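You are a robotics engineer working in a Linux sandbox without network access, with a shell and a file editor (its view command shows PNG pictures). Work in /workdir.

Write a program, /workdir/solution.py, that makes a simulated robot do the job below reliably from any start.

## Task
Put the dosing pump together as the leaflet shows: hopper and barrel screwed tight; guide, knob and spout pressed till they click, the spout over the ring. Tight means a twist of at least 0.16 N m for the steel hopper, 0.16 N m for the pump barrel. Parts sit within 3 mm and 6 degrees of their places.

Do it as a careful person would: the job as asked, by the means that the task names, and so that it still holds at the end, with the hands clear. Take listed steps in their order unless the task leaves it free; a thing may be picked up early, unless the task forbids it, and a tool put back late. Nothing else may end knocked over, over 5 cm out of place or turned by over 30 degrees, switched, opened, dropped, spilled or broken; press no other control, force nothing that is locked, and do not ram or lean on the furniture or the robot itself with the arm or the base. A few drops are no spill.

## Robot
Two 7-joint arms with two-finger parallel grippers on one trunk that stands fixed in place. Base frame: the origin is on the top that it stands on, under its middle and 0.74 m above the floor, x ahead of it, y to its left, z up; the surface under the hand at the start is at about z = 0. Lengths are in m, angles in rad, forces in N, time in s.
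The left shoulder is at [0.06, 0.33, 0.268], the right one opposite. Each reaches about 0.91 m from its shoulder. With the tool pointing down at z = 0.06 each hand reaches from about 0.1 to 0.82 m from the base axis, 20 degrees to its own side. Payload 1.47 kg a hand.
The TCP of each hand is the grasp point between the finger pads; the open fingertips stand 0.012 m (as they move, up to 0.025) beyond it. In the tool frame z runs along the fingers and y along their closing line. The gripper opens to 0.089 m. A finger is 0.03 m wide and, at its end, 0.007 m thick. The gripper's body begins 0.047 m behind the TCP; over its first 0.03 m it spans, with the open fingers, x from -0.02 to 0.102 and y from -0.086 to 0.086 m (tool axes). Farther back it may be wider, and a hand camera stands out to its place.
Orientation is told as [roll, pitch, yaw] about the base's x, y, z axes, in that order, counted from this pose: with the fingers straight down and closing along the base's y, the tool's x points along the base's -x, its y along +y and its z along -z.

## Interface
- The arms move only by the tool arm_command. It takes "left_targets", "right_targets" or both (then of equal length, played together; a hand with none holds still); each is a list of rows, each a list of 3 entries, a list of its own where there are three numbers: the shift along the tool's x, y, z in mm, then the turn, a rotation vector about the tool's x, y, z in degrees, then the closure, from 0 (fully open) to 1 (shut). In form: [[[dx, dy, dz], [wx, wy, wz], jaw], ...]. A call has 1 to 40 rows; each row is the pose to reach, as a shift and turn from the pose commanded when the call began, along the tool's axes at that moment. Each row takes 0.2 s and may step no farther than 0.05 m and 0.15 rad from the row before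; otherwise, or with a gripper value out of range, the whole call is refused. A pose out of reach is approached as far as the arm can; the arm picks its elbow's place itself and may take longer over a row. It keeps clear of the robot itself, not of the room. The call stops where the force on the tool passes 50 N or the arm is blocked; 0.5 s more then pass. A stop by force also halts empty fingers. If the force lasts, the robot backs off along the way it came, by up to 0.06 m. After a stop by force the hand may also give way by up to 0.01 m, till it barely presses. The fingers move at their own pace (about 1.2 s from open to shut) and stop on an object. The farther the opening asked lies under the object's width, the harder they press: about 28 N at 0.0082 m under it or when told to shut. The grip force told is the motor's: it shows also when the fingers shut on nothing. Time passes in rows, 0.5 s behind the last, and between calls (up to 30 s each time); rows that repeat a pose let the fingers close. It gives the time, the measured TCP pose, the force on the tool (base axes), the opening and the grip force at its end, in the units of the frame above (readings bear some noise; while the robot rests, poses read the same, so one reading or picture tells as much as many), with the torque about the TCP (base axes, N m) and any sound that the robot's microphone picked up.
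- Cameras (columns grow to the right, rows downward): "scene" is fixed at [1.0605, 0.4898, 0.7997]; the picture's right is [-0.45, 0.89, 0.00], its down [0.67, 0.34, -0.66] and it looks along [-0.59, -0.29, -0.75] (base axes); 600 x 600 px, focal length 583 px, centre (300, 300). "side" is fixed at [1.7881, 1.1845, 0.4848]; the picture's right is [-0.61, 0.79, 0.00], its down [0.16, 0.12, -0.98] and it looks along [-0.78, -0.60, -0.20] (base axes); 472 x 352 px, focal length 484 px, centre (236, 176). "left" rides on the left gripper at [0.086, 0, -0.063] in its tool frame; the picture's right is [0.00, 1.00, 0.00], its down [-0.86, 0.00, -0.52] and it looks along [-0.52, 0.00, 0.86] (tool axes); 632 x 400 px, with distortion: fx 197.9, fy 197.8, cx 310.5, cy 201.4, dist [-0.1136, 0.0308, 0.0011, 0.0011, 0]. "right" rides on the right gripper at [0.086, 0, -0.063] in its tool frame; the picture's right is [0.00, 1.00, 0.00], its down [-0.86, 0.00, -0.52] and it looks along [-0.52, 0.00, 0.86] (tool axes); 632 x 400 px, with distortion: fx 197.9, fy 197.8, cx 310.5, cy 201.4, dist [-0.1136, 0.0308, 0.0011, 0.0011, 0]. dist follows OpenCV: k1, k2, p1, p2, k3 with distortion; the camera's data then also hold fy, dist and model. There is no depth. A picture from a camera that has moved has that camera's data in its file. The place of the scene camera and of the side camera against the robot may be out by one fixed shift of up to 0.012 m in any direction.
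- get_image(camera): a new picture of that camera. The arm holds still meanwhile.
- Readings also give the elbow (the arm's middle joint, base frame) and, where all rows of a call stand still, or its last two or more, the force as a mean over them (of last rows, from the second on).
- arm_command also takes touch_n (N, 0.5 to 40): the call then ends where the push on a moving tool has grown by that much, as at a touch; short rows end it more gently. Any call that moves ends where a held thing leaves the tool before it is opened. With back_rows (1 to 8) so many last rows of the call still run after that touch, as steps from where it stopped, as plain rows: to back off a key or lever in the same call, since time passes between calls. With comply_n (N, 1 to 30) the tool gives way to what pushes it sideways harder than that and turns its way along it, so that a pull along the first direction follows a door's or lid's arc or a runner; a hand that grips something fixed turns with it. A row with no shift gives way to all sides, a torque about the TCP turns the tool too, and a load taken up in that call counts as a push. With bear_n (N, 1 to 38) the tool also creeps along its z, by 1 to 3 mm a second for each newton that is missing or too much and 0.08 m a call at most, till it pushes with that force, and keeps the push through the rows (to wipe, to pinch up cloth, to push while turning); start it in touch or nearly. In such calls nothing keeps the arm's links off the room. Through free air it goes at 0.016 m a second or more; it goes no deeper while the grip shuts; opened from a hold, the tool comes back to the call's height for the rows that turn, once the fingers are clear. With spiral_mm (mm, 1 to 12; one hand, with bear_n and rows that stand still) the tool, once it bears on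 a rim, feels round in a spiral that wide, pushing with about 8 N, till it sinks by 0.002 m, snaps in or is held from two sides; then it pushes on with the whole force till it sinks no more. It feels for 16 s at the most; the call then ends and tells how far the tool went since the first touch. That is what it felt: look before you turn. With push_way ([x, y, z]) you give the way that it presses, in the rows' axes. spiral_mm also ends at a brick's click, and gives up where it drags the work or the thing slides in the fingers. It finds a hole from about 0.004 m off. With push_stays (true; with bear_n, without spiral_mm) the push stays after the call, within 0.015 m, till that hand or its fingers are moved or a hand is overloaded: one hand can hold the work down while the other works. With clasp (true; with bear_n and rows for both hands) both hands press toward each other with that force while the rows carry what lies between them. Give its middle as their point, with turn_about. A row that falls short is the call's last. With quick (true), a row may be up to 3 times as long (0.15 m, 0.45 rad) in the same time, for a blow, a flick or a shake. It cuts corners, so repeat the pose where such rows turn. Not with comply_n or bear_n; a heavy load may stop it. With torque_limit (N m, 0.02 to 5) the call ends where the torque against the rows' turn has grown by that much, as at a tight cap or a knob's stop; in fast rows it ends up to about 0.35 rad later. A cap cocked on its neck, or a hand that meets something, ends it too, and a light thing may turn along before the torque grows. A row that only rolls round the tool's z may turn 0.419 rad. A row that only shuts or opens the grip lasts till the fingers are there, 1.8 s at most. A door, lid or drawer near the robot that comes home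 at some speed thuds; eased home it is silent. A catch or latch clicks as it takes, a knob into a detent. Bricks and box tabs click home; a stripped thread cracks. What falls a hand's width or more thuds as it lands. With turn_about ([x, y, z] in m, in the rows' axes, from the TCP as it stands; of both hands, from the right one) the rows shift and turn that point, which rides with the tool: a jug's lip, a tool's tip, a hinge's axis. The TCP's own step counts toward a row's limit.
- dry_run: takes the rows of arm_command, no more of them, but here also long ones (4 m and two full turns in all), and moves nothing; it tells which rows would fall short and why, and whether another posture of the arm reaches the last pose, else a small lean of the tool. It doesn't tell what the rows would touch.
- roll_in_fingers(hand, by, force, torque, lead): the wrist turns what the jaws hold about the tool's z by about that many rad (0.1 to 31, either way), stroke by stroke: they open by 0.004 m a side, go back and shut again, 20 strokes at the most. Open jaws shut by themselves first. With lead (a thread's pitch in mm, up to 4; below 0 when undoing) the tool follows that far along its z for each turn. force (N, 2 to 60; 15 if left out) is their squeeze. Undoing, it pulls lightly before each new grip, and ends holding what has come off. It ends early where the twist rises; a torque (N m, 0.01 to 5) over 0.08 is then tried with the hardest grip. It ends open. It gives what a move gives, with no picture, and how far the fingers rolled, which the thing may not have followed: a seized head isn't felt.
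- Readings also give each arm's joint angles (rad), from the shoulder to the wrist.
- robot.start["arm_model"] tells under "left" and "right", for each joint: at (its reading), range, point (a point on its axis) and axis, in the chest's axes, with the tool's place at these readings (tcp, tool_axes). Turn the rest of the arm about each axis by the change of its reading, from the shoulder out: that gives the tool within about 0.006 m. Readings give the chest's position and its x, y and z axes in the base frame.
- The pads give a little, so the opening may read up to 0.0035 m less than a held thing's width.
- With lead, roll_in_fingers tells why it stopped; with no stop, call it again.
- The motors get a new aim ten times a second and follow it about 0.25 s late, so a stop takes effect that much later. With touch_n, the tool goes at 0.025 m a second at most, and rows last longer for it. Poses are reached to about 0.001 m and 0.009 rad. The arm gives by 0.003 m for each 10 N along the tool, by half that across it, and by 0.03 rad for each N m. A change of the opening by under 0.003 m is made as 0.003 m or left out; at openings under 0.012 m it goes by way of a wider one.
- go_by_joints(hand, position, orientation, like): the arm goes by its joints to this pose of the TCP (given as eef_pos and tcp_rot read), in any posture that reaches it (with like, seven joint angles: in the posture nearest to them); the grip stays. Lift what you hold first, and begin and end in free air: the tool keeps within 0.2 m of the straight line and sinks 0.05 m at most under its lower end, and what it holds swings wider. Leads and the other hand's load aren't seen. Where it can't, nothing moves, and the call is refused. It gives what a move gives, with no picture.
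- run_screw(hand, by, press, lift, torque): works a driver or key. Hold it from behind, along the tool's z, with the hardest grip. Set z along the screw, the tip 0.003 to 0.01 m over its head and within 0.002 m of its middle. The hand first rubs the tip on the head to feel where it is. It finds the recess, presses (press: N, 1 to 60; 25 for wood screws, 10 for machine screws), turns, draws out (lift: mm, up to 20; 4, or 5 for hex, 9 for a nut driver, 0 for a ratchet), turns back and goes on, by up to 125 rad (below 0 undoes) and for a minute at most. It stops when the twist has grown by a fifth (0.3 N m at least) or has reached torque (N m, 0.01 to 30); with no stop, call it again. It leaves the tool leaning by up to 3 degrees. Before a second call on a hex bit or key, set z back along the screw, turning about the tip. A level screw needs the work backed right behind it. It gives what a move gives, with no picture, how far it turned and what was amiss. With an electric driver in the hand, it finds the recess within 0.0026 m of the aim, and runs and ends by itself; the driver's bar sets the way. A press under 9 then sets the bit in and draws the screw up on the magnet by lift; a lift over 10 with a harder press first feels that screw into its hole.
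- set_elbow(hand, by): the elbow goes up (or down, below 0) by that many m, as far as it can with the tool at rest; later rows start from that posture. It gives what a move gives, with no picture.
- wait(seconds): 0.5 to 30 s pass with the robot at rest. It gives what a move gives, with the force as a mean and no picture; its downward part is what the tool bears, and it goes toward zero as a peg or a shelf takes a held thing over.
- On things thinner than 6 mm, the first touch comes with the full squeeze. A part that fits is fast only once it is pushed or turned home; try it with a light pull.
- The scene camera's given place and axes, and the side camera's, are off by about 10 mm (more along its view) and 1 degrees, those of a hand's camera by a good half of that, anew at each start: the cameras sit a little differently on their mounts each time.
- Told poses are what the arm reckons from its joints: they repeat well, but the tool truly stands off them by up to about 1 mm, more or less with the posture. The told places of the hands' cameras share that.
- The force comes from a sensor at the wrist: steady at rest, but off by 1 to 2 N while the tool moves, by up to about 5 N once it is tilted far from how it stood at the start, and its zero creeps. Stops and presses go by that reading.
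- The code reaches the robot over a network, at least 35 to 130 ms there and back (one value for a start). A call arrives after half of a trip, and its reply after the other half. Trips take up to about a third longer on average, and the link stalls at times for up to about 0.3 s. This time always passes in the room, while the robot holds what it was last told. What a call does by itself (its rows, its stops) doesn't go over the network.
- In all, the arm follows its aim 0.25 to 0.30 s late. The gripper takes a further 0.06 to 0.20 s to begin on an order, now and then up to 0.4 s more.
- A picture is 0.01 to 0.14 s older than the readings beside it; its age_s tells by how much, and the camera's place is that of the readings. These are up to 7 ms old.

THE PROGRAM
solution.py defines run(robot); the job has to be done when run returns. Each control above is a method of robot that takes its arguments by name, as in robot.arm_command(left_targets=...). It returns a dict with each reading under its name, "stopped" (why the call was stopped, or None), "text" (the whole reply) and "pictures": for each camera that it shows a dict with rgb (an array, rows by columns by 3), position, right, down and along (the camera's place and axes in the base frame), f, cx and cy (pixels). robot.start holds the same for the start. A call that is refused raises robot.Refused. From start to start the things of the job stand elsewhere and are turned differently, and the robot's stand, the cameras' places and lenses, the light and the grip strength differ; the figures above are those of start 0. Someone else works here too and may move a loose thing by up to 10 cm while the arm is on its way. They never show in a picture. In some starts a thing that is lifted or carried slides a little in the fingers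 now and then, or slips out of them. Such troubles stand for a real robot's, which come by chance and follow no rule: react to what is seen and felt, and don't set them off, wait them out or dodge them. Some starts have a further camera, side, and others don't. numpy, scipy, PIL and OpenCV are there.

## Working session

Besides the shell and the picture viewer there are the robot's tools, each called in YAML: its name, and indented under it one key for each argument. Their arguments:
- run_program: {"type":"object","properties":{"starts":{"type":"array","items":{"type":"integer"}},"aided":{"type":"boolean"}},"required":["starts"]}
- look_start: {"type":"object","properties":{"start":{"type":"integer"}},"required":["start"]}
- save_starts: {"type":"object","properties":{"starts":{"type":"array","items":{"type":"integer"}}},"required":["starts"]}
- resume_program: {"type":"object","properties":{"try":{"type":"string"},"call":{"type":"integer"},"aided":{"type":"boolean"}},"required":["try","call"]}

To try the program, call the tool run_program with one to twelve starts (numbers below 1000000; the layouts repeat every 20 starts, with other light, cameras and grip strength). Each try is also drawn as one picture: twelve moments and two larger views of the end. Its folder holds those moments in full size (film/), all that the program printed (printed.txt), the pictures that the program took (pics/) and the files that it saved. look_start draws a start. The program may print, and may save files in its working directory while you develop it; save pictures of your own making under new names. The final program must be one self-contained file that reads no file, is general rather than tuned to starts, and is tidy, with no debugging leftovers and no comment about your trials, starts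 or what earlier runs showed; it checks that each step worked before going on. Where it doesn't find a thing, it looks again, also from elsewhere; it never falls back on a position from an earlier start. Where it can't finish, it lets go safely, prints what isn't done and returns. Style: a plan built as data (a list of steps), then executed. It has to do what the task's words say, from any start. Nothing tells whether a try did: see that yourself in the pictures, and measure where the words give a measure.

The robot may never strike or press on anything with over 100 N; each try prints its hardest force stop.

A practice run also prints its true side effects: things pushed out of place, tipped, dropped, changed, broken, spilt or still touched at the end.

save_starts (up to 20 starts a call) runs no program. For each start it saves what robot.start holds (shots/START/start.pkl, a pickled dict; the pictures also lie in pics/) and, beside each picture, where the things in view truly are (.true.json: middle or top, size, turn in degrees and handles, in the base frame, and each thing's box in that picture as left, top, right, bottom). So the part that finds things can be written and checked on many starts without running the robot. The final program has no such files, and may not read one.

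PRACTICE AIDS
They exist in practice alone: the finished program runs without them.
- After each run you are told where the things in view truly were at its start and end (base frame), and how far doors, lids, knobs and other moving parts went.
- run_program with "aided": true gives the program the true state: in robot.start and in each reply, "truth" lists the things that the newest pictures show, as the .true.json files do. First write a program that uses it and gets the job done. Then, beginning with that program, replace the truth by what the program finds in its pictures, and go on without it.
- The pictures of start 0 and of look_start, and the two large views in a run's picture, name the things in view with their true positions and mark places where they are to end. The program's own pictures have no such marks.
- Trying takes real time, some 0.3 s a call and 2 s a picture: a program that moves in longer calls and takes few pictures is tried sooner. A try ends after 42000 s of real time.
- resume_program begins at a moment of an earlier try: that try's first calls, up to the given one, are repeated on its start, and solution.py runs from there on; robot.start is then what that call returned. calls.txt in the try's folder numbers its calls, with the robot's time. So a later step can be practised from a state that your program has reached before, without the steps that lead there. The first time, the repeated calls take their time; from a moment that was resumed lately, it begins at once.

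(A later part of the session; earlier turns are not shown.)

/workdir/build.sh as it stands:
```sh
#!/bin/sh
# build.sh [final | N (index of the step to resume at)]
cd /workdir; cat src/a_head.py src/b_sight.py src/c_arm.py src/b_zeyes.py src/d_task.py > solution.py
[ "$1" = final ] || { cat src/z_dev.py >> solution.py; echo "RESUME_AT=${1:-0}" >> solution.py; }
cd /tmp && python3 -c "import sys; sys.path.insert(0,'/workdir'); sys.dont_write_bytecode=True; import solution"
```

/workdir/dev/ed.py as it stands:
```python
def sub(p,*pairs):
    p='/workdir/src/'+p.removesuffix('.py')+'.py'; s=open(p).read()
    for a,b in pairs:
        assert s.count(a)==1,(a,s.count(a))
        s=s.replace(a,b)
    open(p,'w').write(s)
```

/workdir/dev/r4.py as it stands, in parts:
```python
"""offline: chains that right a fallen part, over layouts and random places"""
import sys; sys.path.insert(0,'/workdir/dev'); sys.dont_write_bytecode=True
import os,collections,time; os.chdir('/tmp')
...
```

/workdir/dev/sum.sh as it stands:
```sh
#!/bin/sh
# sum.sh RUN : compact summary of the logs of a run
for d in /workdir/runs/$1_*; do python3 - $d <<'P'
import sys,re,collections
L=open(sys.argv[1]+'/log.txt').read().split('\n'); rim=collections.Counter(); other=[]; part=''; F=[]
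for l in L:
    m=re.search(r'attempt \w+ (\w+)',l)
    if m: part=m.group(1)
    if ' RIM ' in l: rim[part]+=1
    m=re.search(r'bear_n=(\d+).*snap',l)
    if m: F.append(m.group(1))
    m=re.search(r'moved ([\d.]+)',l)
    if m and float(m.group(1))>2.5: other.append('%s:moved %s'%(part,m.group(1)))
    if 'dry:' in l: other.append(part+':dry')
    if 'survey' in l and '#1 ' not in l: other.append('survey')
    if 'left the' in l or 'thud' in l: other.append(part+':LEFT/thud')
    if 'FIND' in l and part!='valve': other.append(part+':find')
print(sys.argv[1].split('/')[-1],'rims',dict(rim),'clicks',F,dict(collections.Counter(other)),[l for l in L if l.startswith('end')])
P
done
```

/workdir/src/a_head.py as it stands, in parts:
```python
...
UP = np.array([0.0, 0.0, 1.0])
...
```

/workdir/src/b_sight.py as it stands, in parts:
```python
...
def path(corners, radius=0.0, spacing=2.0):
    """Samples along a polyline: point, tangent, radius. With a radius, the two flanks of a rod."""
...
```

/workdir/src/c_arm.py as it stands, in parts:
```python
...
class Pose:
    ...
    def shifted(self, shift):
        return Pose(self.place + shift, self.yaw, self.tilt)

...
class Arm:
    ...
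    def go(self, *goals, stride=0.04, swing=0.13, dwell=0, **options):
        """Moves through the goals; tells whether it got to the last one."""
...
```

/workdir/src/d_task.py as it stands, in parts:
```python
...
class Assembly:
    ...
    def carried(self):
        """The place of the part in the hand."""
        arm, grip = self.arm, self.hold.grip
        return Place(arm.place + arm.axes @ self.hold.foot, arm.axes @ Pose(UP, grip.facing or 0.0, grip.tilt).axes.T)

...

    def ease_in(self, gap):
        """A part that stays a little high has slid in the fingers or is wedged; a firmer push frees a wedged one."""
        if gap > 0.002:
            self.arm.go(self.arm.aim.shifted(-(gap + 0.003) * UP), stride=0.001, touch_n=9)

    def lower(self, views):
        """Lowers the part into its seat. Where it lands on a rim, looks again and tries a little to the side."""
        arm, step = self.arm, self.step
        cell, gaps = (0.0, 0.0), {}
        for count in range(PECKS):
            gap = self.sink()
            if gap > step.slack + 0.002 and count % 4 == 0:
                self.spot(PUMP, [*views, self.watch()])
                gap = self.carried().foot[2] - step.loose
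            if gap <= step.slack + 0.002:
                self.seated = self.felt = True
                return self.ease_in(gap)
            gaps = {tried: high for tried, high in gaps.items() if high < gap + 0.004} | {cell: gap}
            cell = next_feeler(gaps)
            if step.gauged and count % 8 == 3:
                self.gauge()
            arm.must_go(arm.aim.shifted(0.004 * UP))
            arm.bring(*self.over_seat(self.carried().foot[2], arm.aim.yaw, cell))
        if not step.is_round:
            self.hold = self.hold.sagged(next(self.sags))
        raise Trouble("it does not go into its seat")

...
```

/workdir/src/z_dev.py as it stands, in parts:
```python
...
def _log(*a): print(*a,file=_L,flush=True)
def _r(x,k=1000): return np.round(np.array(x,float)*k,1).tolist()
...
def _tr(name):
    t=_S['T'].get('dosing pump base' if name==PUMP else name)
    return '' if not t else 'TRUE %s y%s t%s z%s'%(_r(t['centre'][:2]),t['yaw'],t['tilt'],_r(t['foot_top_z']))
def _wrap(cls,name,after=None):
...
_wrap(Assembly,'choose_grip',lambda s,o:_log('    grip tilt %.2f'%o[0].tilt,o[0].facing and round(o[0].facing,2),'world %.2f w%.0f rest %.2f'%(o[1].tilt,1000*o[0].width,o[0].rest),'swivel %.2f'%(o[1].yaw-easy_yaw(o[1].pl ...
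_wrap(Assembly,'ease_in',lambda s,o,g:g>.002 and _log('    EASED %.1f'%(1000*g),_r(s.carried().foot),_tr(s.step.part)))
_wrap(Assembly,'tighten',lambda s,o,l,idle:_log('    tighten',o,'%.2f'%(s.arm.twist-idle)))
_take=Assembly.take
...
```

resume_program:
  try: "050_start60"
  call: 78
  aided: true

```text
start 60: the program ran to its end; ended at 161 s after 10 calls; force stops 1, the hardest at 50 N; side effects: filler hopper is still touched; filler hopper does not stay where it was left; picture: runs/051_start60/film.png
truly, at the start (base frame, m): dosing pump base middle [0.517, 0.175, 0.045], turned 13.0 degrees; inlet valve middle [0.754, 0.334, 0.018], turned 174.0 degrees; pump piston middle [0.325, 0.17, 0.056], turned 180.0 degrees; hopper lid middle [0.832, 0.311, 0.018], turned 174.0 degrees; steel hopper middle [0.816, 0.207, 0.053], turned 174.0 degrees; pump barrel middle [0.245, 0.17, 0.042], turned 180.0 degrees; rod guide middle [0.327, 0.235, 0.012], turned 180.0 degrees; piston knob middle [0.327, 0.302, 0.016], turned 180.0 degrees; filling spout middle [0.25, 0.298, 0.052], turned 180.0 degrees; dosing pump leaflet middle [0.645, -0.049, 0.133], turned 170.0 degrees; washed pump tray middle [0.285, 0.23, 0.02], turned 180.0 degrees
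truly, at the end (base frame, m): dosing pump base middle [0.33, 0.272, 0.073], turned 60.0 degrees; inlet valve middle [0.285, 0.229, 0.13], turned 158.0 degrees; pump piston middle [0.315, 0.132, 0.039], turned 175.0 degrees; hopper lid middle [0.832, 0.311, 0.018], turned 174.0 degrees; steel hopper middle [0.271, 0.236, 0.176], turned -135.0 degrees; pump barrel middle [0.245, 0.17, 0.042], turned 180.0 degrees; rod guide middle [0.327, 0.235, 0.012], turned 180.0 degrees; piston knob middle [0.329, 0.302, 0.017], turned 180.0 degrees; filling spout middle [0.245, 0.298, 0.052], turned -170.0 degrees; washed pump tray middle [0.285, 0.23, 0.019], turned 180.0 degrees
filling spout: the hand has no room or no reach for it
filling spout: the hand has no room or no reach for it
filling spout: the hand has no room or no reach for it
filling spout: the hand has no room or no reach for it
filling spout: the hand has no room or no reach for it
filling spout: the hand has no room or no reach for it
Not done: filling spout (the hand has no room or no reach for it)
The hand is not clear of the work (the arm stopped short (stopped in row 9 (left hand): the force on the tool passed its limit at 50 N (the readings are from after the stop); the commanded pose is now the measured one))
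```

```bash
cd /workdir; d=$(ls -d runs/* | tail -1); grep -vE "follow|FIND|spot" $d/log.txt | cut -c1-190 | tail -30
```

```text
#1 attempt filling spout
#1 carry 
PRINT filling spout: the hand has no room or no reach for it
#1 recover 
#2 attempt filling spout
#2 carry 
PRINT filling spout: the hand has no room or no reach for it
#2 recover 
#3 attempt filling spout
#3 carry 
PRINT filling spout: the hand has no room or no reach for it
#3 recover 
#4 attempt filling spout
#4 carry 
PRINT filling spout: the hand has no room or no reach for it
#4 recover 
#5 attempt filling spout
#5 carry 
PRINT filling spout: the hand has no room or no reach for it
#5 recover 
#6 attempt filling spout
#6 carry 
PRINT filling spout: the hand has no room or no reach for it
#6 recover 
PRINT Not done: filling spout (the hand has no room or no reach for it)
#7 withdraw 
#7 set_down 
   #10 t160  p [268.9, 246.3, 193.3] rot [0.13, 0.44, -1.53] F [4.1, 0.6, 0.6] Tz 0.09 w56.9 foot [274.4, 255.4, 147.8] w 9 (left hand): the force on the too ['stops so far: 1, the hardest a
PRINT The hand is not clear of the work (the arm stopped short (stopped in row 9 (left hand): the force on the tool passed its limit at 50 N (the readings are from after the stop); the comma
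end calls 10 t 160.5 cpu 0
```

```bash
cd /workdir; grep -nE " 7(0[5-9]|1[0-9]|2[0-2])\.[0-9] s" runs/050_start60/calls.txt
```

```text
399:399 710.1 s arm_command
400:400 711.1 s arm_command
401:401 712.0 s arm_command
402:402 713.0 s arm_command
403:403 718.0 s arm_command
404:404 718.8 s arm_command
405:405 719.9 s arm_command
406:406 721.1 s arm_command
407:407 722.3 s arm_command
```

resume_program:
  try: "050_start60"
  call: 402
  aided: true

```text
start 60: the program ran to its end; ended at 934 s after 122 calls; force stops 0; side effects: none; picture: runs/052_start60/film.png
truly, at the start (base frame, m): dosing pump base middle [0.517, 0.175, 0.045], turned 13.0 degrees; inlet valve middle [0.754, 0.334, 0.018], turned 174.0 degrees; pump piston middle [0.325, 0.17, 0.056], turned 180.0 degrees; hopper lid middle [0.832, 0.311, 0.018], turned 174.0 degrees; steel hopper middle [0.816, 0.207, 0.053], turned 174.0 degrees; pump barrel middle [0.245, 0.17, 0.042], turned 180.0 degrees; rod guide middle [0.327, 0.235, 0.012], turned 180.0 degrees; piston knob middle [0.327, 0.302, 0.016], turned 180.0 degrees; filling spout middle [0.25, 0.298, 0.052], turned 180.0 degrees; dosing pump leaflet middle [0.645, -0.049, 0.133], turned 170.0 degrees; washed pump tray middle [0.285, 0.23, 0.02], turned 180.0 degrees
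truly, at the end (base frame, m): dosing pump base middle [0.516, 0.175, 0.045], turned 13.0 degrees; pump piston middle [0.52, 0.196, 0.13], turned -135.0 degrees; hopper lid middle [0.451, 0.179, 0.183], turned 154.0 degrees; steel hopper middle [0.451, 0.18, 0.127], turned 171.0 degrees; pump barrel middle [0.519, 0.196, 0.116], turned -117.0 degrees; rod guide middle [0.519, 0.196, 0.152], turned -100.0 degrees; piston knob middle [0.52, 0.196, 0.186], turned -159.0 degrees; filling spout middle [0.626, 0.185, 0.011], turned -167.0 degrees; washed pump tray middle [0.284, 0.23, 0.02], turned -180.0 degrees; dosing pump leaflet middle [0.645, -0.049, 0.133], turned 170.0 degrees; washed hopper tray middle [0.792, 0.265, 0.006], turned 174.0 degrees
filling spout: it is not seen sitting in its seat
filling spout: the filling spout is nowhere to be seen
filling spout: the filling spout is nowhere to be seen
filling spout: the filling spout is nowhere to be seen
filling spout: the filling spout is nowhere to be seen
filling spout: the filling spout is nowhere to be seen
Not done: filling spout (the filling spout is nowhere to be seen)
```

```bash
cd /workdir; d=$(ls -d runs/* | tail -1); grep -vE "follow|FIND|spot" $d/log.txt | cut -c1-190 | tail -30
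```

```text
    EASED 4.4 [575.4, 211.5, 69.7] TRUE [580.0, 188.0] y13.0 t5 z[73.0, 133.0]
#17 press 
#17 inspect 
     swing 19.5 share 0.12 TRUE [626.0, 185.0] y-167.0 t85 z[-1.0, 22.0]
     swing 20.7 share 0.12 TRUE [626.0, 185.0] y-167.0 t85 z[-1.0, 22.0]
PRINT filling spout: it is not seen sitting in its seat
#21 recover 
#22 attempt filling spout
#22 survey 
PRINT filling spout: the filling spout is nowhere to be seen
#40 recover 
#41 attempt filling spout
#41 survey 
PRINT filling spout: the filling spout is nowhere to be seen
#60 recover 
#61 attempt filling spout
#61 survey 
PRINT filling spout: the filling spout is nowhere to be seen
#80 recover 
#81 attempt filling spout
#81 survey 
PRINT filling spout: the filling spout is nowhere to be seen
#100 recover 
#101 attempt filling spout
#101 survey 
PRINT filling spout: the filling spout is nowhere to be seen
#120 recover 
PRINT Not done: filling spout (the filling spout is nowhere to be seen)
#121 withdraw 
end calls 122 t 934.1 cpu 47
```

```bash
cd /workdir; head -24 runs/052_start60/log.txt | cut -c1-230; ls runs/052_start60/pics | head -20; grep -n "" runs/052_start60/calls.txt | sed -n 403,422p
```

```text
HOLD Grip(width=0.019, opening=0.04, pad=np.float64(0.027753457086984963), depth=0.003, tilt=0.62, facing=1.4207963267948966, aside=0.0, rest=0.0) [575.8, 210.2, 85.6] TRUE [581.0, 187.0] y13.0 t5 z[89.0, 149.0]
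#1 attempt filling spout
#1 carry 
     follow 1 [515.9, 175.5, 0.0] y13.8 share 0.51
    spot pump base pic 1 moved 1.4 TRUE [516.0, 175.0] y13.0 t0 z[0.0, 90.0]
     follow 1 [516.5, 175.8, 0.0] y13.2 share 0.45
     follow 2 [516.1, 175.8, 0.0] y13.7 share 0.46
    spot pump base pic 2 moved 0.5 TRUE [516.0, 175.0] y13.0 t0 z[0.0, 90.0]
#11 lower 
   #13 t732 touch_=3 p [573.8, 223.3, 116.1] rot [-0.0, 0.62, 1.66] F [0.0, 0.1, -0.4] Tz -0.01 w18.7 foot [575.0, 210.6, 70.4]  
   #14 t733 touch_=3 p [574.0, 223.6, 115.1] rot [-0.0, 0.62, 1.66] F [0.2, 0.3, 0.0] Tz -0.02 w18.7 foot [575.2, 210.9, 69.4] w 3 (left hand): the force on the too 
    DOWN filling spout [575.2, 210.9, 69.4] seat [575.6, 210.8, 65.0] TRUE [580.0, 187.0] y13.0 t5 z[73.0, 133.0]
   #15 t735 touch_=9 p [574.6, 224.1, 115.4] rot [0.01, 0.62, 1.66] F [0.0, 0.6, 0.3] Tz 0.00 w18.7 foot [575.4, 211.5, 69.7] w 6 (left hand): the force on the too 
    EASED 4.4 [575.4, 211.5, 69.7] TRUE [580.0, 188.0] y13.0 t5 z[73.0, 133.0]
#17 press 
#17 inspect 
     follow 1 [516.1, 175.6, 0.0] y13.7 share 0.50
    spot pump base pic 3 moved 0.3 TRUE [516.0, 175.0] y13.0 t0 z[0.0, 90.0]
     swing 19.5 share 0.12 TRUE [626.0, 185.0] y-167.0 t85 z[-1.0, 22.0]
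     follow 1 [516.2, 175.2, 0.0] y13.7 share 0.52
    spot pump base pic 4 moved 0.4 TRUE [516.0, 175.0] y13.0 t0 z[0.0, 90.0]
     swing 20.7 share 0.12 TRUE [626.0, 185.0] y-167.0 t85 z[-1.0, 22.0]
PRINT filling spout: it is not seen sitting in its seat
#21 recover 
454_left.json
454_left.png
456_left.json
456_left.png
469_left.json
469_left.png
471_left.json
471_left.png
474_left.json
474_left.png
477_left.json
477_left.png
479_left.json
479_left.png
481_left.json
481_left.png
483_left.json
483_left.png
485_left.json
485_left.png
403:403 714.0 s arm_command
404:404 714.0 s dry_run
405:405 716.6 s arm_command
406:406 716.7 s get_image
407:407 719.8 s arm_command
408:408 719.8 s get_image
409:409 722.1 s arm_command
410:410 723.1 s arm_command
411:411 724.1 s arm_command
412:412 725.1 s arm_command
413:413 726.1 s arm_command
414:414 731.0 s arm_command
415:415 731.8 s arm_command
416:416 733.0 s arm_command
417:417 734.8 s arm_command
418:418 736.1 s arm_command
419:419 737.2 s arm_command
420:420 739.8 s arm_command
421:421 739.9 s get_image
422:422 743.3 s arm_command
```

```bash
cd /workdir
cat > /tmp/e.py <<'E'
import sys; sys.path.insert(0,'/workdir/dev')
from ed import sub
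sub('d_task',("                return self.ease_in(gap)\n","                return\n"),
('''    def ease_in(self, gap):
        """A part that stays a little high has slid in the fingers or is wedged; a firmer push frees a wedged one."""
        if gap > 0.002:
            self.arm.go(self.arm.aim.shifted(-(gap + 0.003) * UP), stride=0.001, touch_n=9)

''',''))
sub('z_dev',("_wrap(Assembly,'ease_in',lambda s,o,g:g>.002 and _log('    EASED %.1f'%(1000*g),_r(s.carried().foot),_tr(s.step.part)))\n",""))
E
python3 /tmp/e.py && ./build.sh; df -h /workdir | tail -1
```

```text
/dev/vda        252G  3.2G   78G   4% /
```

run_program:
  starts: [64,65,66,67,68,70,71,72,73,74]
  aided: true

```text
start 64: the program ran to its end; ended at 659 s after 363 calls; force stops 0; side effects: none; picture: runs/053_start64/film.png
truly, at the start (base frame, m): dosing pump base middle [0.516, 0.222, 0.045], turned 114.0 degrees; inlet valve middle [0.736, 0.317, 0.018], turned 175.0 degrees; pump piston middle [0.325, 0.17, 0.056], turned 180.0 degrees; hopper lid middle [0.815, 0.295, 0.018], turned 175.0 degrees; steel hopper middle [0.801, 0.191, 0.053], turned 175.0 degrees; pump barrel middle [0.245, 0.17, 0.042], turned 180.0 degrees; rod guide middle [0.327, 0.235, 0.012], turned 180.0 degrees; piston knob middle [0.327, 0.302, 0.016], turned 180.0 degrees; filling spout middle [0.25, 0.298, 0.052], turned 180.0 degrees; dosing pump leaflet middle [0.45, -0.075, 0.133], turned -172.0 degrees; washed pump tray middle [0.285, 0.23, 0.02], turned 180.0 degrees
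truly, at the end (base frame, m): dosing pump base middle [0.516, 0.222, 0.045], turned 114.0 degrees; inlet valve middle [0.524, 0.158, 0.092], turned 155.0 degrees; pump piston middle [0.494, 0.221, 0.13], turned -33.0 degrees; hopper lid middle [0.523, 0.158, 0.183], turned 157.0 degrees; steel hopper middle [0.523, 0.157, 0.127], turned 173.0 degrees; pump barrel middle [0.494, 0.221, 0.116], turned -14.0 degrees; rod guide middle [0.494, 0.221, 0.152], turned -12.0 degrees; piston knob middle [0.494, 0.221, 0.186], turned -81.0 degrees; filling spout middle [0.491, 0.284, 0.091], turned 115.0 degrees; washed pump tray middle [0.285, 0.23, 0.02], turned 180.0 degrees; dosing pump leaflet middle [0.45, -0.075, 0.133], turned -172.0 degrees

start 65: the program ran to its end; ended at 440 s after 175 calls; force stops 0; side effects: none; picture: runs/053_start65/film.png
truly, at the start (base frame, m): dosing pump base middle [0.503, 0.235, 0.045], turned -111.0 degrees; inlet valve middle [0.737, 0.29, 0.018], turned -179.0 degrees; pump piston middle [0.329, 0.157, 0.056], turned -177.0 degrees; hopper lid middle [0.818, 0.277, 0.018], turned -179.0 degrees; steel hopper middle [0.815, 0.172, 0.053], turned -179.0 degrees; pump barrel middle [0.249, 0.153, 0.042], turned -177.0 degrees; rod guide middle [0.328, 0.222, 0.012], turned -177.0 degrees; piston knob middle [0.325, 0.289, 0.016], turned -177.0 degrees; filling spout middle [0.248, 0.281, 0.052], turned -177.0 degrees; dosing pump leaflet middle [0.473, -0.084, 0.133], turned 178.0 degrees; washed pump tray middle [0.286, 0.215, 0.02], turned -177.0 degrees
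truly, at the end (base frame, m): dosing pump base middle [0.503, 0.235, 0.045], turned -111.0 degrees; inlet valve middle [0.545, 0.286, 0.092], turned -83.0 degrees; pump piston middle [0.329, 0.157, 0.056], turned -177.0 degrees; hopper lid middle [0.818, 0.277, 0.018], turned -179.0 degrees; steel hopper middle [0.815, 0.172, 0.053], turned -179.0 degrees; pump barrel middle [0.249, 0.153, 0.042], turned -177.0 degrees; rod guide middle [0.328, 0.222, 0.012], turned -177.0 degrees; piston knob middle [0.325, 0.289, 0.016], turned -177.0 degrees; filling spout middle [0.248, 0.281, 0.052], turned -177.0 degrees; washed pump tray middle [0.286, 0.215, 0.02], turned -177.0 degrees; dosing pump leaflet middle [0.473, -0.084, 0.133], turned 178.0 degrees; washed hopper tray middle [0.784, 0.226, 0.006], turned -179.0 degrees
inlet valve: the inlet valve is not where it was
inlet valve: it is not seen sitting in its seat
inlet valve: the fingers did not get hold of it
inlet valve: the hand has no room or no reach for it
inlet valve: the hand has no room or no reach for it
inlet valve: the hand has no room or no reach for it
Not done: inlet valve, steel hopper, hopper lid, pump barrel, pump piston, rod guide, piston knob, filling spout (the hand has no room or no reach for it)

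start 66: the program ran to its end; ended at 685 s after 395 calls; force stops 0; side effects: none; picture: runs/053_start66/film.png
truly, at the start (base frame, m): dosing pump base middle [0.561, 0.224, 0.045], turned -102.0 degrees; inlet valve middle [0.694, 0.313, 0.018], turned -179.0 degrees; pump piston middle [0.334, 0.162, 0.056], turned -172.0 degrees; hopper lid middle [0.774, 0.3, 0.018], turned -179.0 degrees; steel hopper middle [0.771, 0.195, 0.053], turned -179.0 degrees; pump barrel middle [0.254, 0.151, 0.042], turned -172.0 degrees; rod guide middle [0.327, 0.227, 0.012], turned -172.0 degrees; piston knob middle [0.317, 0.293, 0.016], turned -172.0 degrees; filling spout middle [0.241, 0.278, 0.052], turned -172.0 degrees; dosing pump leaflet middle [0.464, -0.112, 0.133], turned -176.0 degrees; washed pump tray middle [0.286, 0.216, 0.02], turned -172.0 degrees
truly, at the end (base frame, m): dosing pump base middle [0.562, 0.224, 0.045], turned -102.0 degrees; inlet valve middle [0.595, 0.28, 0.092], turned 178.0 degrees; pump piston middle [0.579, 0.212, 0.13], turned 116.0 degrees; hopper lid middle [0.594, 0.28, 0.183], turned 178.0 degrees; steel hopper middle [0.594, 0.28, 0.127], turned -164.0 degrees; pump barrel middle [0.579, 0.212, 0.116], turned 137.0 degrees; rod guide middle [0.579, 0.212, 0.152], turned 130.0 degrees; piston knob middle [0.579, 0.212, 0.186], turned 94.0 degrees; filling spout middle [0.545, 0.16, 0.091], turned -103.0 degrees; dosing pump leaflet middle [0.464, -0.112, 0.133], turned -176.0 degrees; washed pump tray middle [0.285, 0.216, 0.02], turned -172.0 degrees; washed hopper tray middle [0.74, 0.249, 0.006], turned -179.0 degrees

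start 67: the program ran to its end; ended at 985 s after 613 calls; force stops 0; side effects: none; picture: runs/053_start67/film.png
truly, at the start (base frame, m): dosing pump base middle [0.561, 0.207, 0.045], turned 116.0 degrees; inlet valve middle [0.744, 0.318, 0.018], turned 174.0 degrees; pump piston middle [0.332, 0.168, 0.056], turned 179.0 degrees; hopper lid middle [0.823, 0.295, 0.018], turned 174.0 degrees; steel hopper middle [0.807, 0.191, 0.053], turned 174.0 degrees; pump barrel middle [0.252, 0.169, 0.042], turned 179.0 degrees; rod guide middle [0.335, 0.233, 0.012], turned 179.0 degrees; piston knob middle [0.335, 0.3, 0.016], turned 179.0 degrees; filling spout middle [0.258, 0.297, 0.052], turned 179.0 degrees; dosing pump leaflet middle [0.4, -0.063, 0.133], turned 173.0 degrees; washed pump tray middle [0.293, 0.228, 0.02], turned 179.0 degrees
truly, at the end (base frame, m): dosing pump base middle [0.56, 0.207, 0.045], turned 116.0 degrees; inlet valve middle [0.57, 0.142, 0.092], turned 151.0 degrees; pump piston middle [0.539, 0.205, 0.13], turned -32.0 degrees; hopper lid middle [0.57, 0.142, 0.183], turned 161.0 degrees; steel hopper middle [0.57, 0.143, 0.127], turned 174.0 degrees; pump barrel middle [0.539, 0.206, 0.116], turned -18.0 degrees; rod guide middle [0.539, 0.206, 0.152], turned -13.0 degrees; piston knob middle [0.539, 0.205, 0.186], turned -57.0 degrees; filling spout middle [0.534, 0.268, 0.091], turned 117.0 degrees; washed pump tray middle [0.292, 0.229, 0.02], turned 180.0 degrees; dosing pump leaflet middle [0.4, -0.063, 0.133], turned 173.0 degrees; washed hopper tray middle [0.783, 0.249, 0.006], turned 174.0 degrees
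hopper lid: the hopper lid is not where it was
rod guide: it does not go into its seat

start 68: the program ran to its end; ended at 741 s after 424 calls; force stops 0; side effects: none; picture: runs/053_start68/film.png
truly, at the start (base frame, m): dosing pump base middle [0.449, 0.204, 0.045], turned 4.0 degrees; inlet valve middle [0.622, 0.295, 0.018], turned -165.0 degrees; pump piston middle [0.275, 0.17, 0.056], turned 180.0 degrees; hopper lid middle [0.704, 0.301, 0.018], turned -165.0 degrees; steel hopper middle [0.725, 0.198, 0.053], turned -165.0 degrees; pump barrel middle [0.195, 0.17, 0.042], turned 180.0 degrees; rod guide middle [0.277, 0.235, 0.012], turned 180.0 degrees; piston knob middle [0.277, 0.302, 0.016], turned 180.0 degrees; filling spout middle [0.2, 0.298, 0.052], turned -180.0 degrees; dosing pump leaflet middle [0.564, -0.095, 0.133], turned 175.0 degrees; washed pump tray middle [0.235, 0.23, 0.02], turned 180.0 degrees; washed hopper tray middle [0.682, 0.244, 0.006], turned -165.0 degrees
truly, at the end (base frame, m): dosing pump base middle [0.448, 0.205, 0.045], turned 4.0 degrees; inlet valve middle [0.385, 0.22, 0.092], turned 178.0 degrees; pump piston middle [0.455, 0.225, 0.13], turned -139.0 degrees; hopper lid middle [0.385, 0.219, 0.183], turned 175.0 degrees; steel hopper middle [0.385, 0.22, 0.127], turned -166.0 degrees; pump barrel middle [0.455, 0.225, 0.116], turned -2.0 degrees; rod guide middle [0.455, 0.225, 0.152], turned 116.0 degrees; piston knob middle [0.455, 0.225, 0.186], turned -42.0 degrees; filling spout middle [0.514, 0.207, 0.091], turned 3.0 degrees; washed hopper tray middle [0.682, 0.244, 0.006], turned -165.0 degrees; washed pump tray middle [0.235, 0.23, 0.02], turned -180.0 degrees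; dosing pump leaflet middle [0.564, -0.095, 0.133], turned 175.0 degrees

start 70: the program ran to its end; ended at 751 s after 444 calls; force stops 0; side effects: none; picture: runs/053_start70/film.png
truly, at the start (base frame, m): dosing pump base middle [0.515, 0.254, 0.045], turned 64.0 degrees; inlet valve middle [0.745, 0.34, 0.018], turned 177.0 degrees; pump piston middle [0.332, 0.156, 0.056], turned -176.0 degrees; hopper lid middle [0.824, 0.32, 0.018], turned 177.0 degrees; steel hopper middle [0.812, 0.215, 0.053], turned 177.0 degrees; pump barrel middle [0.252, 0.15, 0.042], turned -176.0 degrees; rod guide middle [0.329, 0.221, 0.012], turned -176.0 degrees; piston knob middle [0.324, 0.288, 0.016], turned -176.0 degrees; filling spout middle [0.248, 0.279, 0.052], turned -176.0 degrees; dosing pump leaflet middle [0.555, -0.049, 0.133], turned -177.0 degrees; washed pump tray middle [0.288, 0.213, 0.02], turned -176.0 degrees
truly, at the end (base frame, m): dosing pump base middle [0.515, 0.255, 0.045], turned 65.0 degrees; inlet valve middle [0.471, 0.207, 0.092], turned 155.0 degrees; pump piston middle [0.501, 0.271, 0.13], turned -80.0 degrees; hopper lid middle [0.471, 0.208, 0.183], turned 161.0 degrees; steel hopper middle [0.47, 0.208, 0.127], turned 177.0 degrees; pump barrel middle [0.501, 0.271, 0.116], turned -63.0 degrees; rod guide middle [0.501, 0.271, 0.152], turned -68.0 degrees; piston knob middle [0.501, 0.271, 0.186], turned -104.0 degrees; filling spout middle [0.546, 0.313, 0.091], turned 64.0 degrees; washed pump tray middle [0.287, 0.213, 0.02], turned -176.0 degrees; washed hopper tray middle [0.786, 0.272, 0.006], turned 177.0 degrees; dosing pump leaflet middle [0.555, -0.049, 0.133], turned -177.0 degrees

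start 71: the program ran to its end; ended at 803 s after 460 calls; force stops 0; side effects: none; picture: runs/053_start71/film.png
truly, at the start (base frame, m): dosing pump base middle [0.549, 0.169, 0.045], turned -69.0 degrees; inlet valve middle [0.718, 0.289, 0.018], turned -176.0 degrees; pump piston middle [0.33, 0.164, 0.056], turned -175.0 degrees; hopper lid middle [0.799, 0.279, 0.018], turned -176.0 degrees; steel hopper middle [0.8, 0.174, 0.053], turned -176.0 degrees; pump barrel middle [0.25, 0.157, 0.042], turned -175.0 degrees; rod guide middle [0.326, 0.229, 0.012], turned -175.0 degrees; piston knob middle [0.32, 0.296, 0.016], turned -175.0 degrees; filling spout middle [0.244, 0.286, 0.052], turned -175.0 degrees; dosing pump leaflet middle [0.583, -0.084, 0.133], turned 176.0 degrees; washed pump tray middle [0.285, 0.221, 0.02], turned -175.0 degrees
truly, at the end (base frame, m): dosing pump base middle [0.549, 0.169, 0.045], turned -69.0 degrees; inlet valve middle [0.545, 0.234, 0.092], turned 178.0 degrees; pump piston middle [0.571, 0.169, 0.13], turned 144.0 degrees; hopper lid middle [0.545, 0.233, 0.183], turned 177.0 degrees; steel hopper middle [0.545, 0.234, 0.127], turned -166.0 degrees; pump barrel middle [0.57, 0.169, 0.116], turned 167.0 degrees; rod guide middle [0.57, 0.169, 0.152], turned 158.0 degrees; piston knob middle [0.571, 0.169, 0.186], turned 123.0 degrees; filling spout middle [0.57, 0.107, 0.091], turned -70.0 degrees; dosing pump leaflet middle [0.583, -0.084, 0.133], turned 176.0 degrees; washed hopper tray middle [0.767, 0.227, 0.006], turned -176.0 degrees; washed pump tray middle [0.284, 0.221, 0.02], turned -175.0 degrees
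steel hopper: the arm stopped short (stopped in row 5 (left hand): the held thing left the tool; the commanded pose is now the measured one)

start 72: the program ran to its end; ended at 661 s after 374 calls; force stops 0; side effects: none; picture: runs/053_start72/film.png
truly, at the start (base frame, m): dosing pump base middle [0.492, 0.211, 0.045], turned -53.0 degrees; inlet valve middle [0.724, 0.326, 0.018], turned 180.0 degrees; pump piston middle [0.325, 0.17, 0.056], turned 180.0 degrees; hopper lid middle [0.803, 0.31, 0.018], turned 180.0 degrees; steel hopper middle [0.798, 0.205, 0.053], turned 180.0 degrees; pump barrel middle [0.245, 0.17, 0.042], turned 180.0 degrees; rod guide middle [0.327, 0.235, 0.012], turned 180.0 degrees; piston knob middle [0.327, 0.302, 0.016], turned 180.0 degrees; filling spout middle [0.25, 0.298, 0.052], turned -180.0 degrees; dosing pump leaflet middle [0.591, -0.095, 0.133], turned -169.0 degrees; washed pump tray middle [0.285, 0.23, 0.02], turned 180.0 degrees
truly, at the end (base frame, m): dosing pump base middle [0.492, 0.211, 0.045], turned -54.0 degrees; inlet valve middle [0.472, 0.272, 0.092], turned 173.0 degrees; pump piston middle [0.514, 0.216, 0.13], turned 159.0 degrees; hopper lid middle [0.472, 0.273, 0.183], turned 178.0 degrees; steel hopper middle [0.471, 0.273, 0.127], turned -174.0 degrees; pump barrel middle [0.513, 0.216, 0.116], turned 177.0 degrees; rod guide middle [0.513, 0.216, 0.152], turned -180.0 degrees; piston knob middle [0.514, 0.216, 0.186], turned 110.0 degrees; filling spout middle [0.529, 0.157, 0.091], turned -55.0 degrees; dosing pump leaflet middle [0.591, -0.095, 0.133], turned -169.0 degrees; washed pump tray middle [0.285, 0.23, 0.02], turned -180.0 degrees; washed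 hopper tray middle [0.768, 0.261, 0.006], turned 180.0 degrees

start 73: the program ran to its end; ended at 738 s after 399 calls; force stops 0; side effects: none; picture: runs/053_start73/film.png
truly, at the start (base frame, m): dosing pump base middle [0.526, 0.22, 0.045], turned -22.0 degrees; inlet valve middle [0.756, 0.319, 0.018], turned 179.0 degrees; pump piston middle [0.342, 0.169, 0.056], turned -177.0 degrees; hopper lid middle [0.835, 0.302, 0.018], turned 179.0 degrees; steel hopper middle [0.828, 0.197, 0.053], turned 179.0 degrees; pump barrel middle [0.262, 0.165, 0.042], turned -177.0 degrees; rod guide middle [0.34, 0.234, 0.012], turned -177.0 degrees; piston knob middle [0.337, 0.301, 0.016], turned -177.0 degrees; filling spout middle [0.26, 0.293, 0.052], turned -177.0 degrees; washed pump tray middle [0.299, 0.227, 0.02], turned -177.0 degrees; dosing pump leaflet middle [0.643, -0.037, 0.133], turned 168.0 degrees
truly, at the end (base frame, m): dosing pump base middle [0.526, 0.221, 0.045], turned -22.0 degrees; inlet valve middle [0.475, 0.263, 0.092], turned 170.0 degrees; pump piston middle [0.541, 0.236, 0.13], turned -169.0 degrees; hopper lid middle [0.476, 0.263, 0.183], turned 168.0 degrees; steel hopper middle [0.476, 0.262, 0.127], turned -175.0 degrees; pump barrel middle [0.541, 0.236, 0.116], turned -151.0 degrees; rod guide middle [0.541, 0.236, 0.152], turned -157.0 degrees; piston knob middle [0.541, 0.236, 0.186], turned 144.0 degrees; filling spout middle [0.586, 0.194, 0.091], turned -23.0 degrees; dosing pump leaflet middle [0.643, -0.037, 0.133], turned 168.0 degrees; washed hopper tray middle [0.799, 0.253, 0.006], turned 179.0 degrees; washed pump tray middle [0.298, 0.227, 0.02], turned -177.0 degrees
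hopper lid: the hopper lid is not where it was

start 74: the program ran to its end; ended at 694 s after 391 calls; force stops 0; side effects: none; picture: runs/053_start74/film.png
truly, at the start (base frame, m): dosing pump base middle [0.517, 0.195, 0.045], turned -59.0 degrees; inlet valve middle [0.7, 0.322, 0.018], turned -173.0 degrees; pump piston middle [0.329, 0.164, 0.056], turned -175.0 degrees; hopper lid middle [0.781, 0.316, 0.018], turned -173.0 degrees; steel hopper middle [0.789, 0.211, 0.053], turned -173.0 degrees; pump barrel middle [0.25, 0.158, 0.042], turned -175.0 degrees; rod guide middle [0.326, 0.229, 0.012], turned -175.0 degrees; piston knob middle [0.321, 0.296, 0.016], turned -175.0 degrees; filling spout middle [0.244, 0.286, 0.052], turned -175.0 degrees; dosing pump leaflet middle [0.456, -0.073, 0.133], turned -178.0 degrees; washed pump tray middle [0.285, 0.221, 0.02], turned -175.0 degrees
truly, at the end (base frame, m): dosing pump base middle [0.517, 0.195, 0.045], turned -59.0 degrees; inlet valve middle [0.503, 0.258, 0.092], turned -180.0 degrees; pump piston middle [0.539, 0.198, 0.13], turned 154.0 degrees; hopper lid middle [0.503, 0.258, 0.183], turned -142.0 degrees; steel hopper middle [0.503, 0.258, 0.127], turned -165.0 degrees; pump barrel middle [0.539, 0.198, 0.116], turned 177.0 degrees; rod guide middle [0.539, 0.198, 0.152], turned 168.0 degrees; piston knob middle [0.539, 0.198, 0.186], turned 133.0 degrees; filling spout middle [0.548, 0.137, 0.091], turned -61.0 degrees; dosing pump leaflet middle [0.456, -0.073, 0.133], turned -178.0 degrees; washed pump tray middle [0.285, 0.221, 0.02], turned -176.0 degrees; washed hopper tray middle [0.753, 0.263, 0.006], turned -173.0 degrees
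hopper lid: the fingers did not get hold of it
```

```bash
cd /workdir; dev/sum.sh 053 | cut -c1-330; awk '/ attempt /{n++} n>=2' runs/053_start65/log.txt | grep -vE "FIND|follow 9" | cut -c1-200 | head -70
```

```text
053_start64 rims {} clicks ['18', '25', '18'] {'hopper:find': 1, 'barrel:find': 1, 'piston:find': 2, 'guide:find': 1} ['end calls 363 t 659.0 cpu 94']
053_start65 rims {} clicks [] {'valve:moved 57.9': 1, 'valve:moved 24.7': 1, 'survey': 5, 'valve:moved 2.6': 1} ['end calls 175 t 440.4 cpu 380']
053_start66 rims {'piston': 4} clicks ['31', '31', '25'] {} ['end calls 395 t 684.7 cpu 80']
053_start67 rims {'guide': 34, 'spout': 4} clicks ['31', '31', '18'] {'hopper:find': 1, 'lid:find': 6, 'survey': 1} ['end calls 613 t 985.4 cpu 252']
053_start68 rims {'guide': 3, 'spout': 8} clicks ['25', '38', '18'] {'barrel:moved 3.8': 1, 'piston:moved 3.4': 1, 'piston:moved 3.1': 1, 'piston:find': 1, 'guide:find': 1, 'spout:moved 4.6': 1, 'spout:find': 2} ['end calls 424 t 741.0 cpu 104']
053_start70 rims {'hopper': 1, 'barrel': 5, 'knob': 5, 'spout': 1} clicks ['18', '18', '18'] {'hopper:find': 1, 'piston:find': 1} ['end calls 444 t 751.1 cpu 95']
053_start71 rims {'valve': 2, 'guide': 6, 'spout': 3} clicks ['25', '25', '25'] {'hopper:LEFT/thud': 1, 'survey': 1, 'hopper:find': 3} ['end calls 460 t 803.0 cpu 241']
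053_start72 rims {'knob': 2} clicks ['31', '38', '18'] {} ['end calls 374 t 660.5 cpu 83']
053_start73 rims {} clicks ['25', '31', '31'] {'lid:find': 6, 'survey': 1, 'spout:find': 1} ['end calls 399 t 738.3 cpu 246']
053_start74 rims {} clicks ['25', '25', '25'] {'survey': 1, 'lid:find': 5} ['end calls 391 t 693.7 cpu 241']
#36 attempt inlet valve
#36 survey 
    FALLEN ([777.0, 219.9, 16.7], 0) TRUE [778.0, 220.0] y-137.0 t0 z[4.0, 32.0]
    grip tilt 0.55 None world 0.55 w13 rest 0.00 swivel -0.80
    elbow [0.28, 0.29, 0.46] [-2.87, -0.68, 2.77, 1.46, 0.91, 0.89, -1.48]
     follow 1 [776.2, 220.0, 2.7] y-0.0 share 0.41
    spot inlet valve pic 24 moved 0.8 TRUE [778.0, 220.0] y-137.0 t0 z[4.0, 32.0]
     follow 1 [776.3, 219.9, 2.7] y-0.0 share 0.54
     follow 2 [776.2, 219.9, 2.7] y-0.4 share 0.49
    spot inlet valve pic 25 moved 0.6 TRUE [778.0, 220.0] y-137.0 t0 z[4.0, 32.0]
#60 take 
   #66 t150 touch_=6 p [774.9, 221.7, 42.7] rot [0.0, 0.55, 2.19] F [-0.1, -0.2, 0.1] Tz 0.01 w35.4   
    weight -0.10 TRUE [778.0, 220.0] y-136.0 t0 z[33.0, 61.0]
#68 carry 
     follow 1 [503.3, 236.1, 0.0] y-110.9 share 0.46
    spot pump base pic 26 moved 1.3 TRUE [503.0, 235.0] y-111.0 t0 z[0.0, 90.0]
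     follow 1 [502.3, 234.9, 0.0] y-110.8 share 0.68
     follow 2 [502.5, 235.1, 0.0] y-110.8 share 0.52
    spot pump base pic 27 moved 1.3 TRUE [503.0, 235.0] y-111.0 t0 z[0.0, 90.0]
#75 lower 
   #77 t171 touch_=3 p [541.0, 285.7, 124.2] rot [0.0, 0.54, 3.06] F [-0.1, 0.2, 0.2] Tz -0.01 w12.9 foot [543.0, 285.5, 84.3]  
   #78 t172 touch_=3 p [541.6, 286.1, 118.9] rot [0.0, 0.55, 3.06] F [-5.9, -0.4, 7.2] Tz 0.03 w12.9 foot [543.7, 285.7, 79.0] w 5 (left hand): the force on the too 
    DOWN inlet valve [543.7, 285.7, 79.0] seat [543.3, 285.9, 78.0] TRUE [545.0, 286.0] y-85.0 t0 z[78.0, 106.0]
#80 inspect 
     follow 1 [502.1, 234.3, 0.0] y-110.9 share 0.61
    spot pump base pic 28 moved 1.0 TRUE [503.0, 235.0] y-111.0 t0 z[0.0, 90.0]
     rise -5.2 share 0.59 TRUE [545.0, 286.0] y-83.0 t0 z[78.0, 106.0]
     follow 1 [502.6, 235.0, 0.0] y-111.0 share 0.49
    spot pump base pic 29 moved 1.0 TRUE [503.0, 235.0] y-111.0 t0 z[0.0, 90.0]
     rise -5.9 share 0.72 TRUE [545.0, 286.0] y-83.0 t0 z[78.0, 106.0]
PRINT inlet valve: it is not seen sitting in its seat
#83 recover 
#84 attempt inlet valve
#84 survey 
    FALLEN ([855.1, 320.2, 4.2], 100) TRUE [545.0, 286.0] y-83.0 t0 z[78.0, 106.0]
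    grip tilt 0.40 0.0 world 0.40 w28 rest 1.69 swivel 0.17
    elbow [0.3, 0.38, 0.44] [-0.28, 0.8, 0.43, 1.31, -0.54, 0.74, 0.48]
     follow 1 [851.5, 333.7, 6.7] y-171.9 share 0.29
    spot inlet valve pic 39 moved 2.5 TRUE [545.0, 286.0] y-83.0 t0 z[78.0, 106.0]
     follow 1 [852.7, 336.3, 6.7] y-171.5 share 0.31
     follow 2 [852.2, 334.2, 6.7] y-173.4 share 0.31
    spot inlet valve pic 40 moved 2.6 TRUE [545.0, 286.0] y-83.0 t0 z[78.0, 106.0]
#109 take 
   #112 t256 touch_=6 p [854.8, 320.8, 33.8] rot [0.0, 0.39, -3.03] F [-1.5, 0.3, 2.0] Tz -0.01 w43.5  w 1 (left hand): the force on the too 
PRINT inlet valve: the fingers did not get hold of it
#113 recover 
#114 attempt inlet valve
#114 survey 
    FALLEN ([208.6, 304.9, 5.2], 90) TRUE [545.0, 286.0] y-83.0 t0 z[78.0, 106.0]
PRINT inlet valve: the hand has no room or no reach for it
#133 recover 
#134 attempt inlet valve
#134 survey 
    FALLEN ([237.9, 117.7, 4.1], 91) TRUE [545.0, 286.0] y-83.0 t0 z[78.0, 106.0]
PRINT inlet valve: the hand has no room or no reach for it
#153 recover 
#154 attempt inlet valve
#154 survey 
    FALLEN ([208.7, 304.0, 5.5], 91) TRUE [545.0, 286.0] y-83.0 t0 z[78.0, 106.0]
PRINT inlet valve: the hand has no room or no reach for it
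#173 recover 
PRINT Not done: inlet valve, steel hopper, hopper lid, pump barrel, pump piston, rod guide, piston knob, filling spout (the hand has no room or no reach for it)
#174 withdraw 
end calls 175 t 440.4 cpu 380
```

```bash
cd /workdir; head -48 runs/053_start65/log.txt | grep -E "mount|spot|PRINT|grip" | cut -c1-160; for d in runs/053_*; do echo $d $(grep -m2 mount $d/log.txt | tail -1) $(awk '/valve: done/{exit} /rise/{printf "%s/%s ", $2,$4}' $d/log.txt); done; grep -h -A0 "rise" runs/0{27,28,29,30,36}_*/log.txt | grep "z\[78.0, 106" | awk '{printf "%s/%s ",$2,$4}'; ls runs/053_start65/pics | sed -n 53,62p; cat dev/crop.py | head -30
```

```text
  mount [1.8, -2.1, 4.0, -5.7, 7.9, 3.6]
  mount [1.8, -2.1, 4.0, -5.7, 7.9, 3.6]
    grip tilt 0.00 None world 0.00 w13 rest 0.00 swivel 0.00
    spot inlet valve pic 10 moved 1.0 TRUE [737.0, 290.0] y-179.0 t0 z[4.0, 32.0]
    spot inlet valve pic 11 moved 57.9 TRUE [770.0, 234.0] y-167.0 t12 z[3.0, 35.0]
    grip tilt 0.40 None world 0.40 w13 rest 0.00 swivel 0.20
    spot inlet valve pic 12 moved 24.7 TRUE [778.0, 220.0] y-137.0 t0 z[4.0, 32.0]
    grip tilt 0.40 None world 0.40 w13 rest 0.00 swivel -0.80
runs/053_start64 mount [1.5, 4.1, 3.7, -6.1, 12.3, -1.6] -0.0/0.36
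runs/053_start65 mount [1.8, -2.1, 4.0, -5.7, 7.9, 3.6] -5.2/0.59 -5.9/0.72
runs/053_start66 mount [5.6, -0.2, -4.9, 4.4, -6.4, -0.6] -1.3/0.45
runs/053_start67 mount [2.3, 1.8, -13.2, -11.0, -5.7, -1.2] -1.8/0.31
runs/053_start68 mount [3.2, -0.3, -3.5, 3.8, 15.0, -3.2] 1.1/0.43
runs/053_start70 mount [-7.0, 6.8, -1.4, 5.5, -0.4, -5.0] -0.3/0.46
runs/053_start71 mount [-4.3, 4.3, -0.5, -8.6, 3.1, 11.4] -0.6/0.51
runs/053_start72 mount [-6.5, 6.6, -0.9, -3.1, 0.6, 8.2] -1.7/0.44
runs/053_start73 mount [1.6, 3.0, 13.3, -3.0, 0.5, 0.3] 2.2/0.37
runs/053_start74 mount [-4.3, -5.8, 4.1, -4.9, 6.5, -8.7] -0.1/0.35
-0.9/0.43 -1.0/0.46 -0.4/0.40 0.6/0.46 -0.2/0.37 -1.2/0.40 -0.0/0.37 1.3/0.36 0.1/0.32 -0.3/0.49 0.4/0.52 1.1/0.41 0.7/0.45 3.4/0.34 1.2/0.49 1.0/0.36 -0.1/0.34 -1.3/0.35 -1.7/0.41 -0.1/0.40 -0.6/0.35 -0.9/0.41 1.1/0.31 -0.7/0.40 0.8/0.42 0.7/0.38 1.0/0.48 0.0/0.40 -1.0/0.33 067_left.json
067_left.png
072_left.json
072_left.png
074_left.json
074_left.png
087_left.json
087_left.png
089_left.json
089_left.png
import pickle,sys,numpy as np,cv2
def crops(run,suffix,box=(110,330,200,420),scale=2.1):
    S=pickle.load(open(f'runs/{run}/shots.pkl','rb'))
    out=[]
    for s in S:
        if s['tag'].endswith(suffix):
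            im=s['pic']['rgb'][box[0]:box[1],box[2]:box[3]][::-1,::-1,::-1]
            out.append(cv2.resize(im,None,fx=scale,fy=scale,interpolation=cv2.INTER_CUBIC))
    return out
def sheet(ims,cols,out):
    h,w=ims[0].shape[:2]; rows=-(-len(ims)//cols); W=np.zeros((rows*h,cols*w,3),np.uint8)
    for i,im in enumerate(ims): W[i//cols*h:i//cols*h+im.shape[0],i%cols*w:i%cols*w+im.shape[1]]=im
    cv2.imwrite(out,W)
if __name__=='__main__':
    sheet(sum([crops(sys.argv[1],x) for x in sys.argv[2:]],[]),4,'view/c.png')
```

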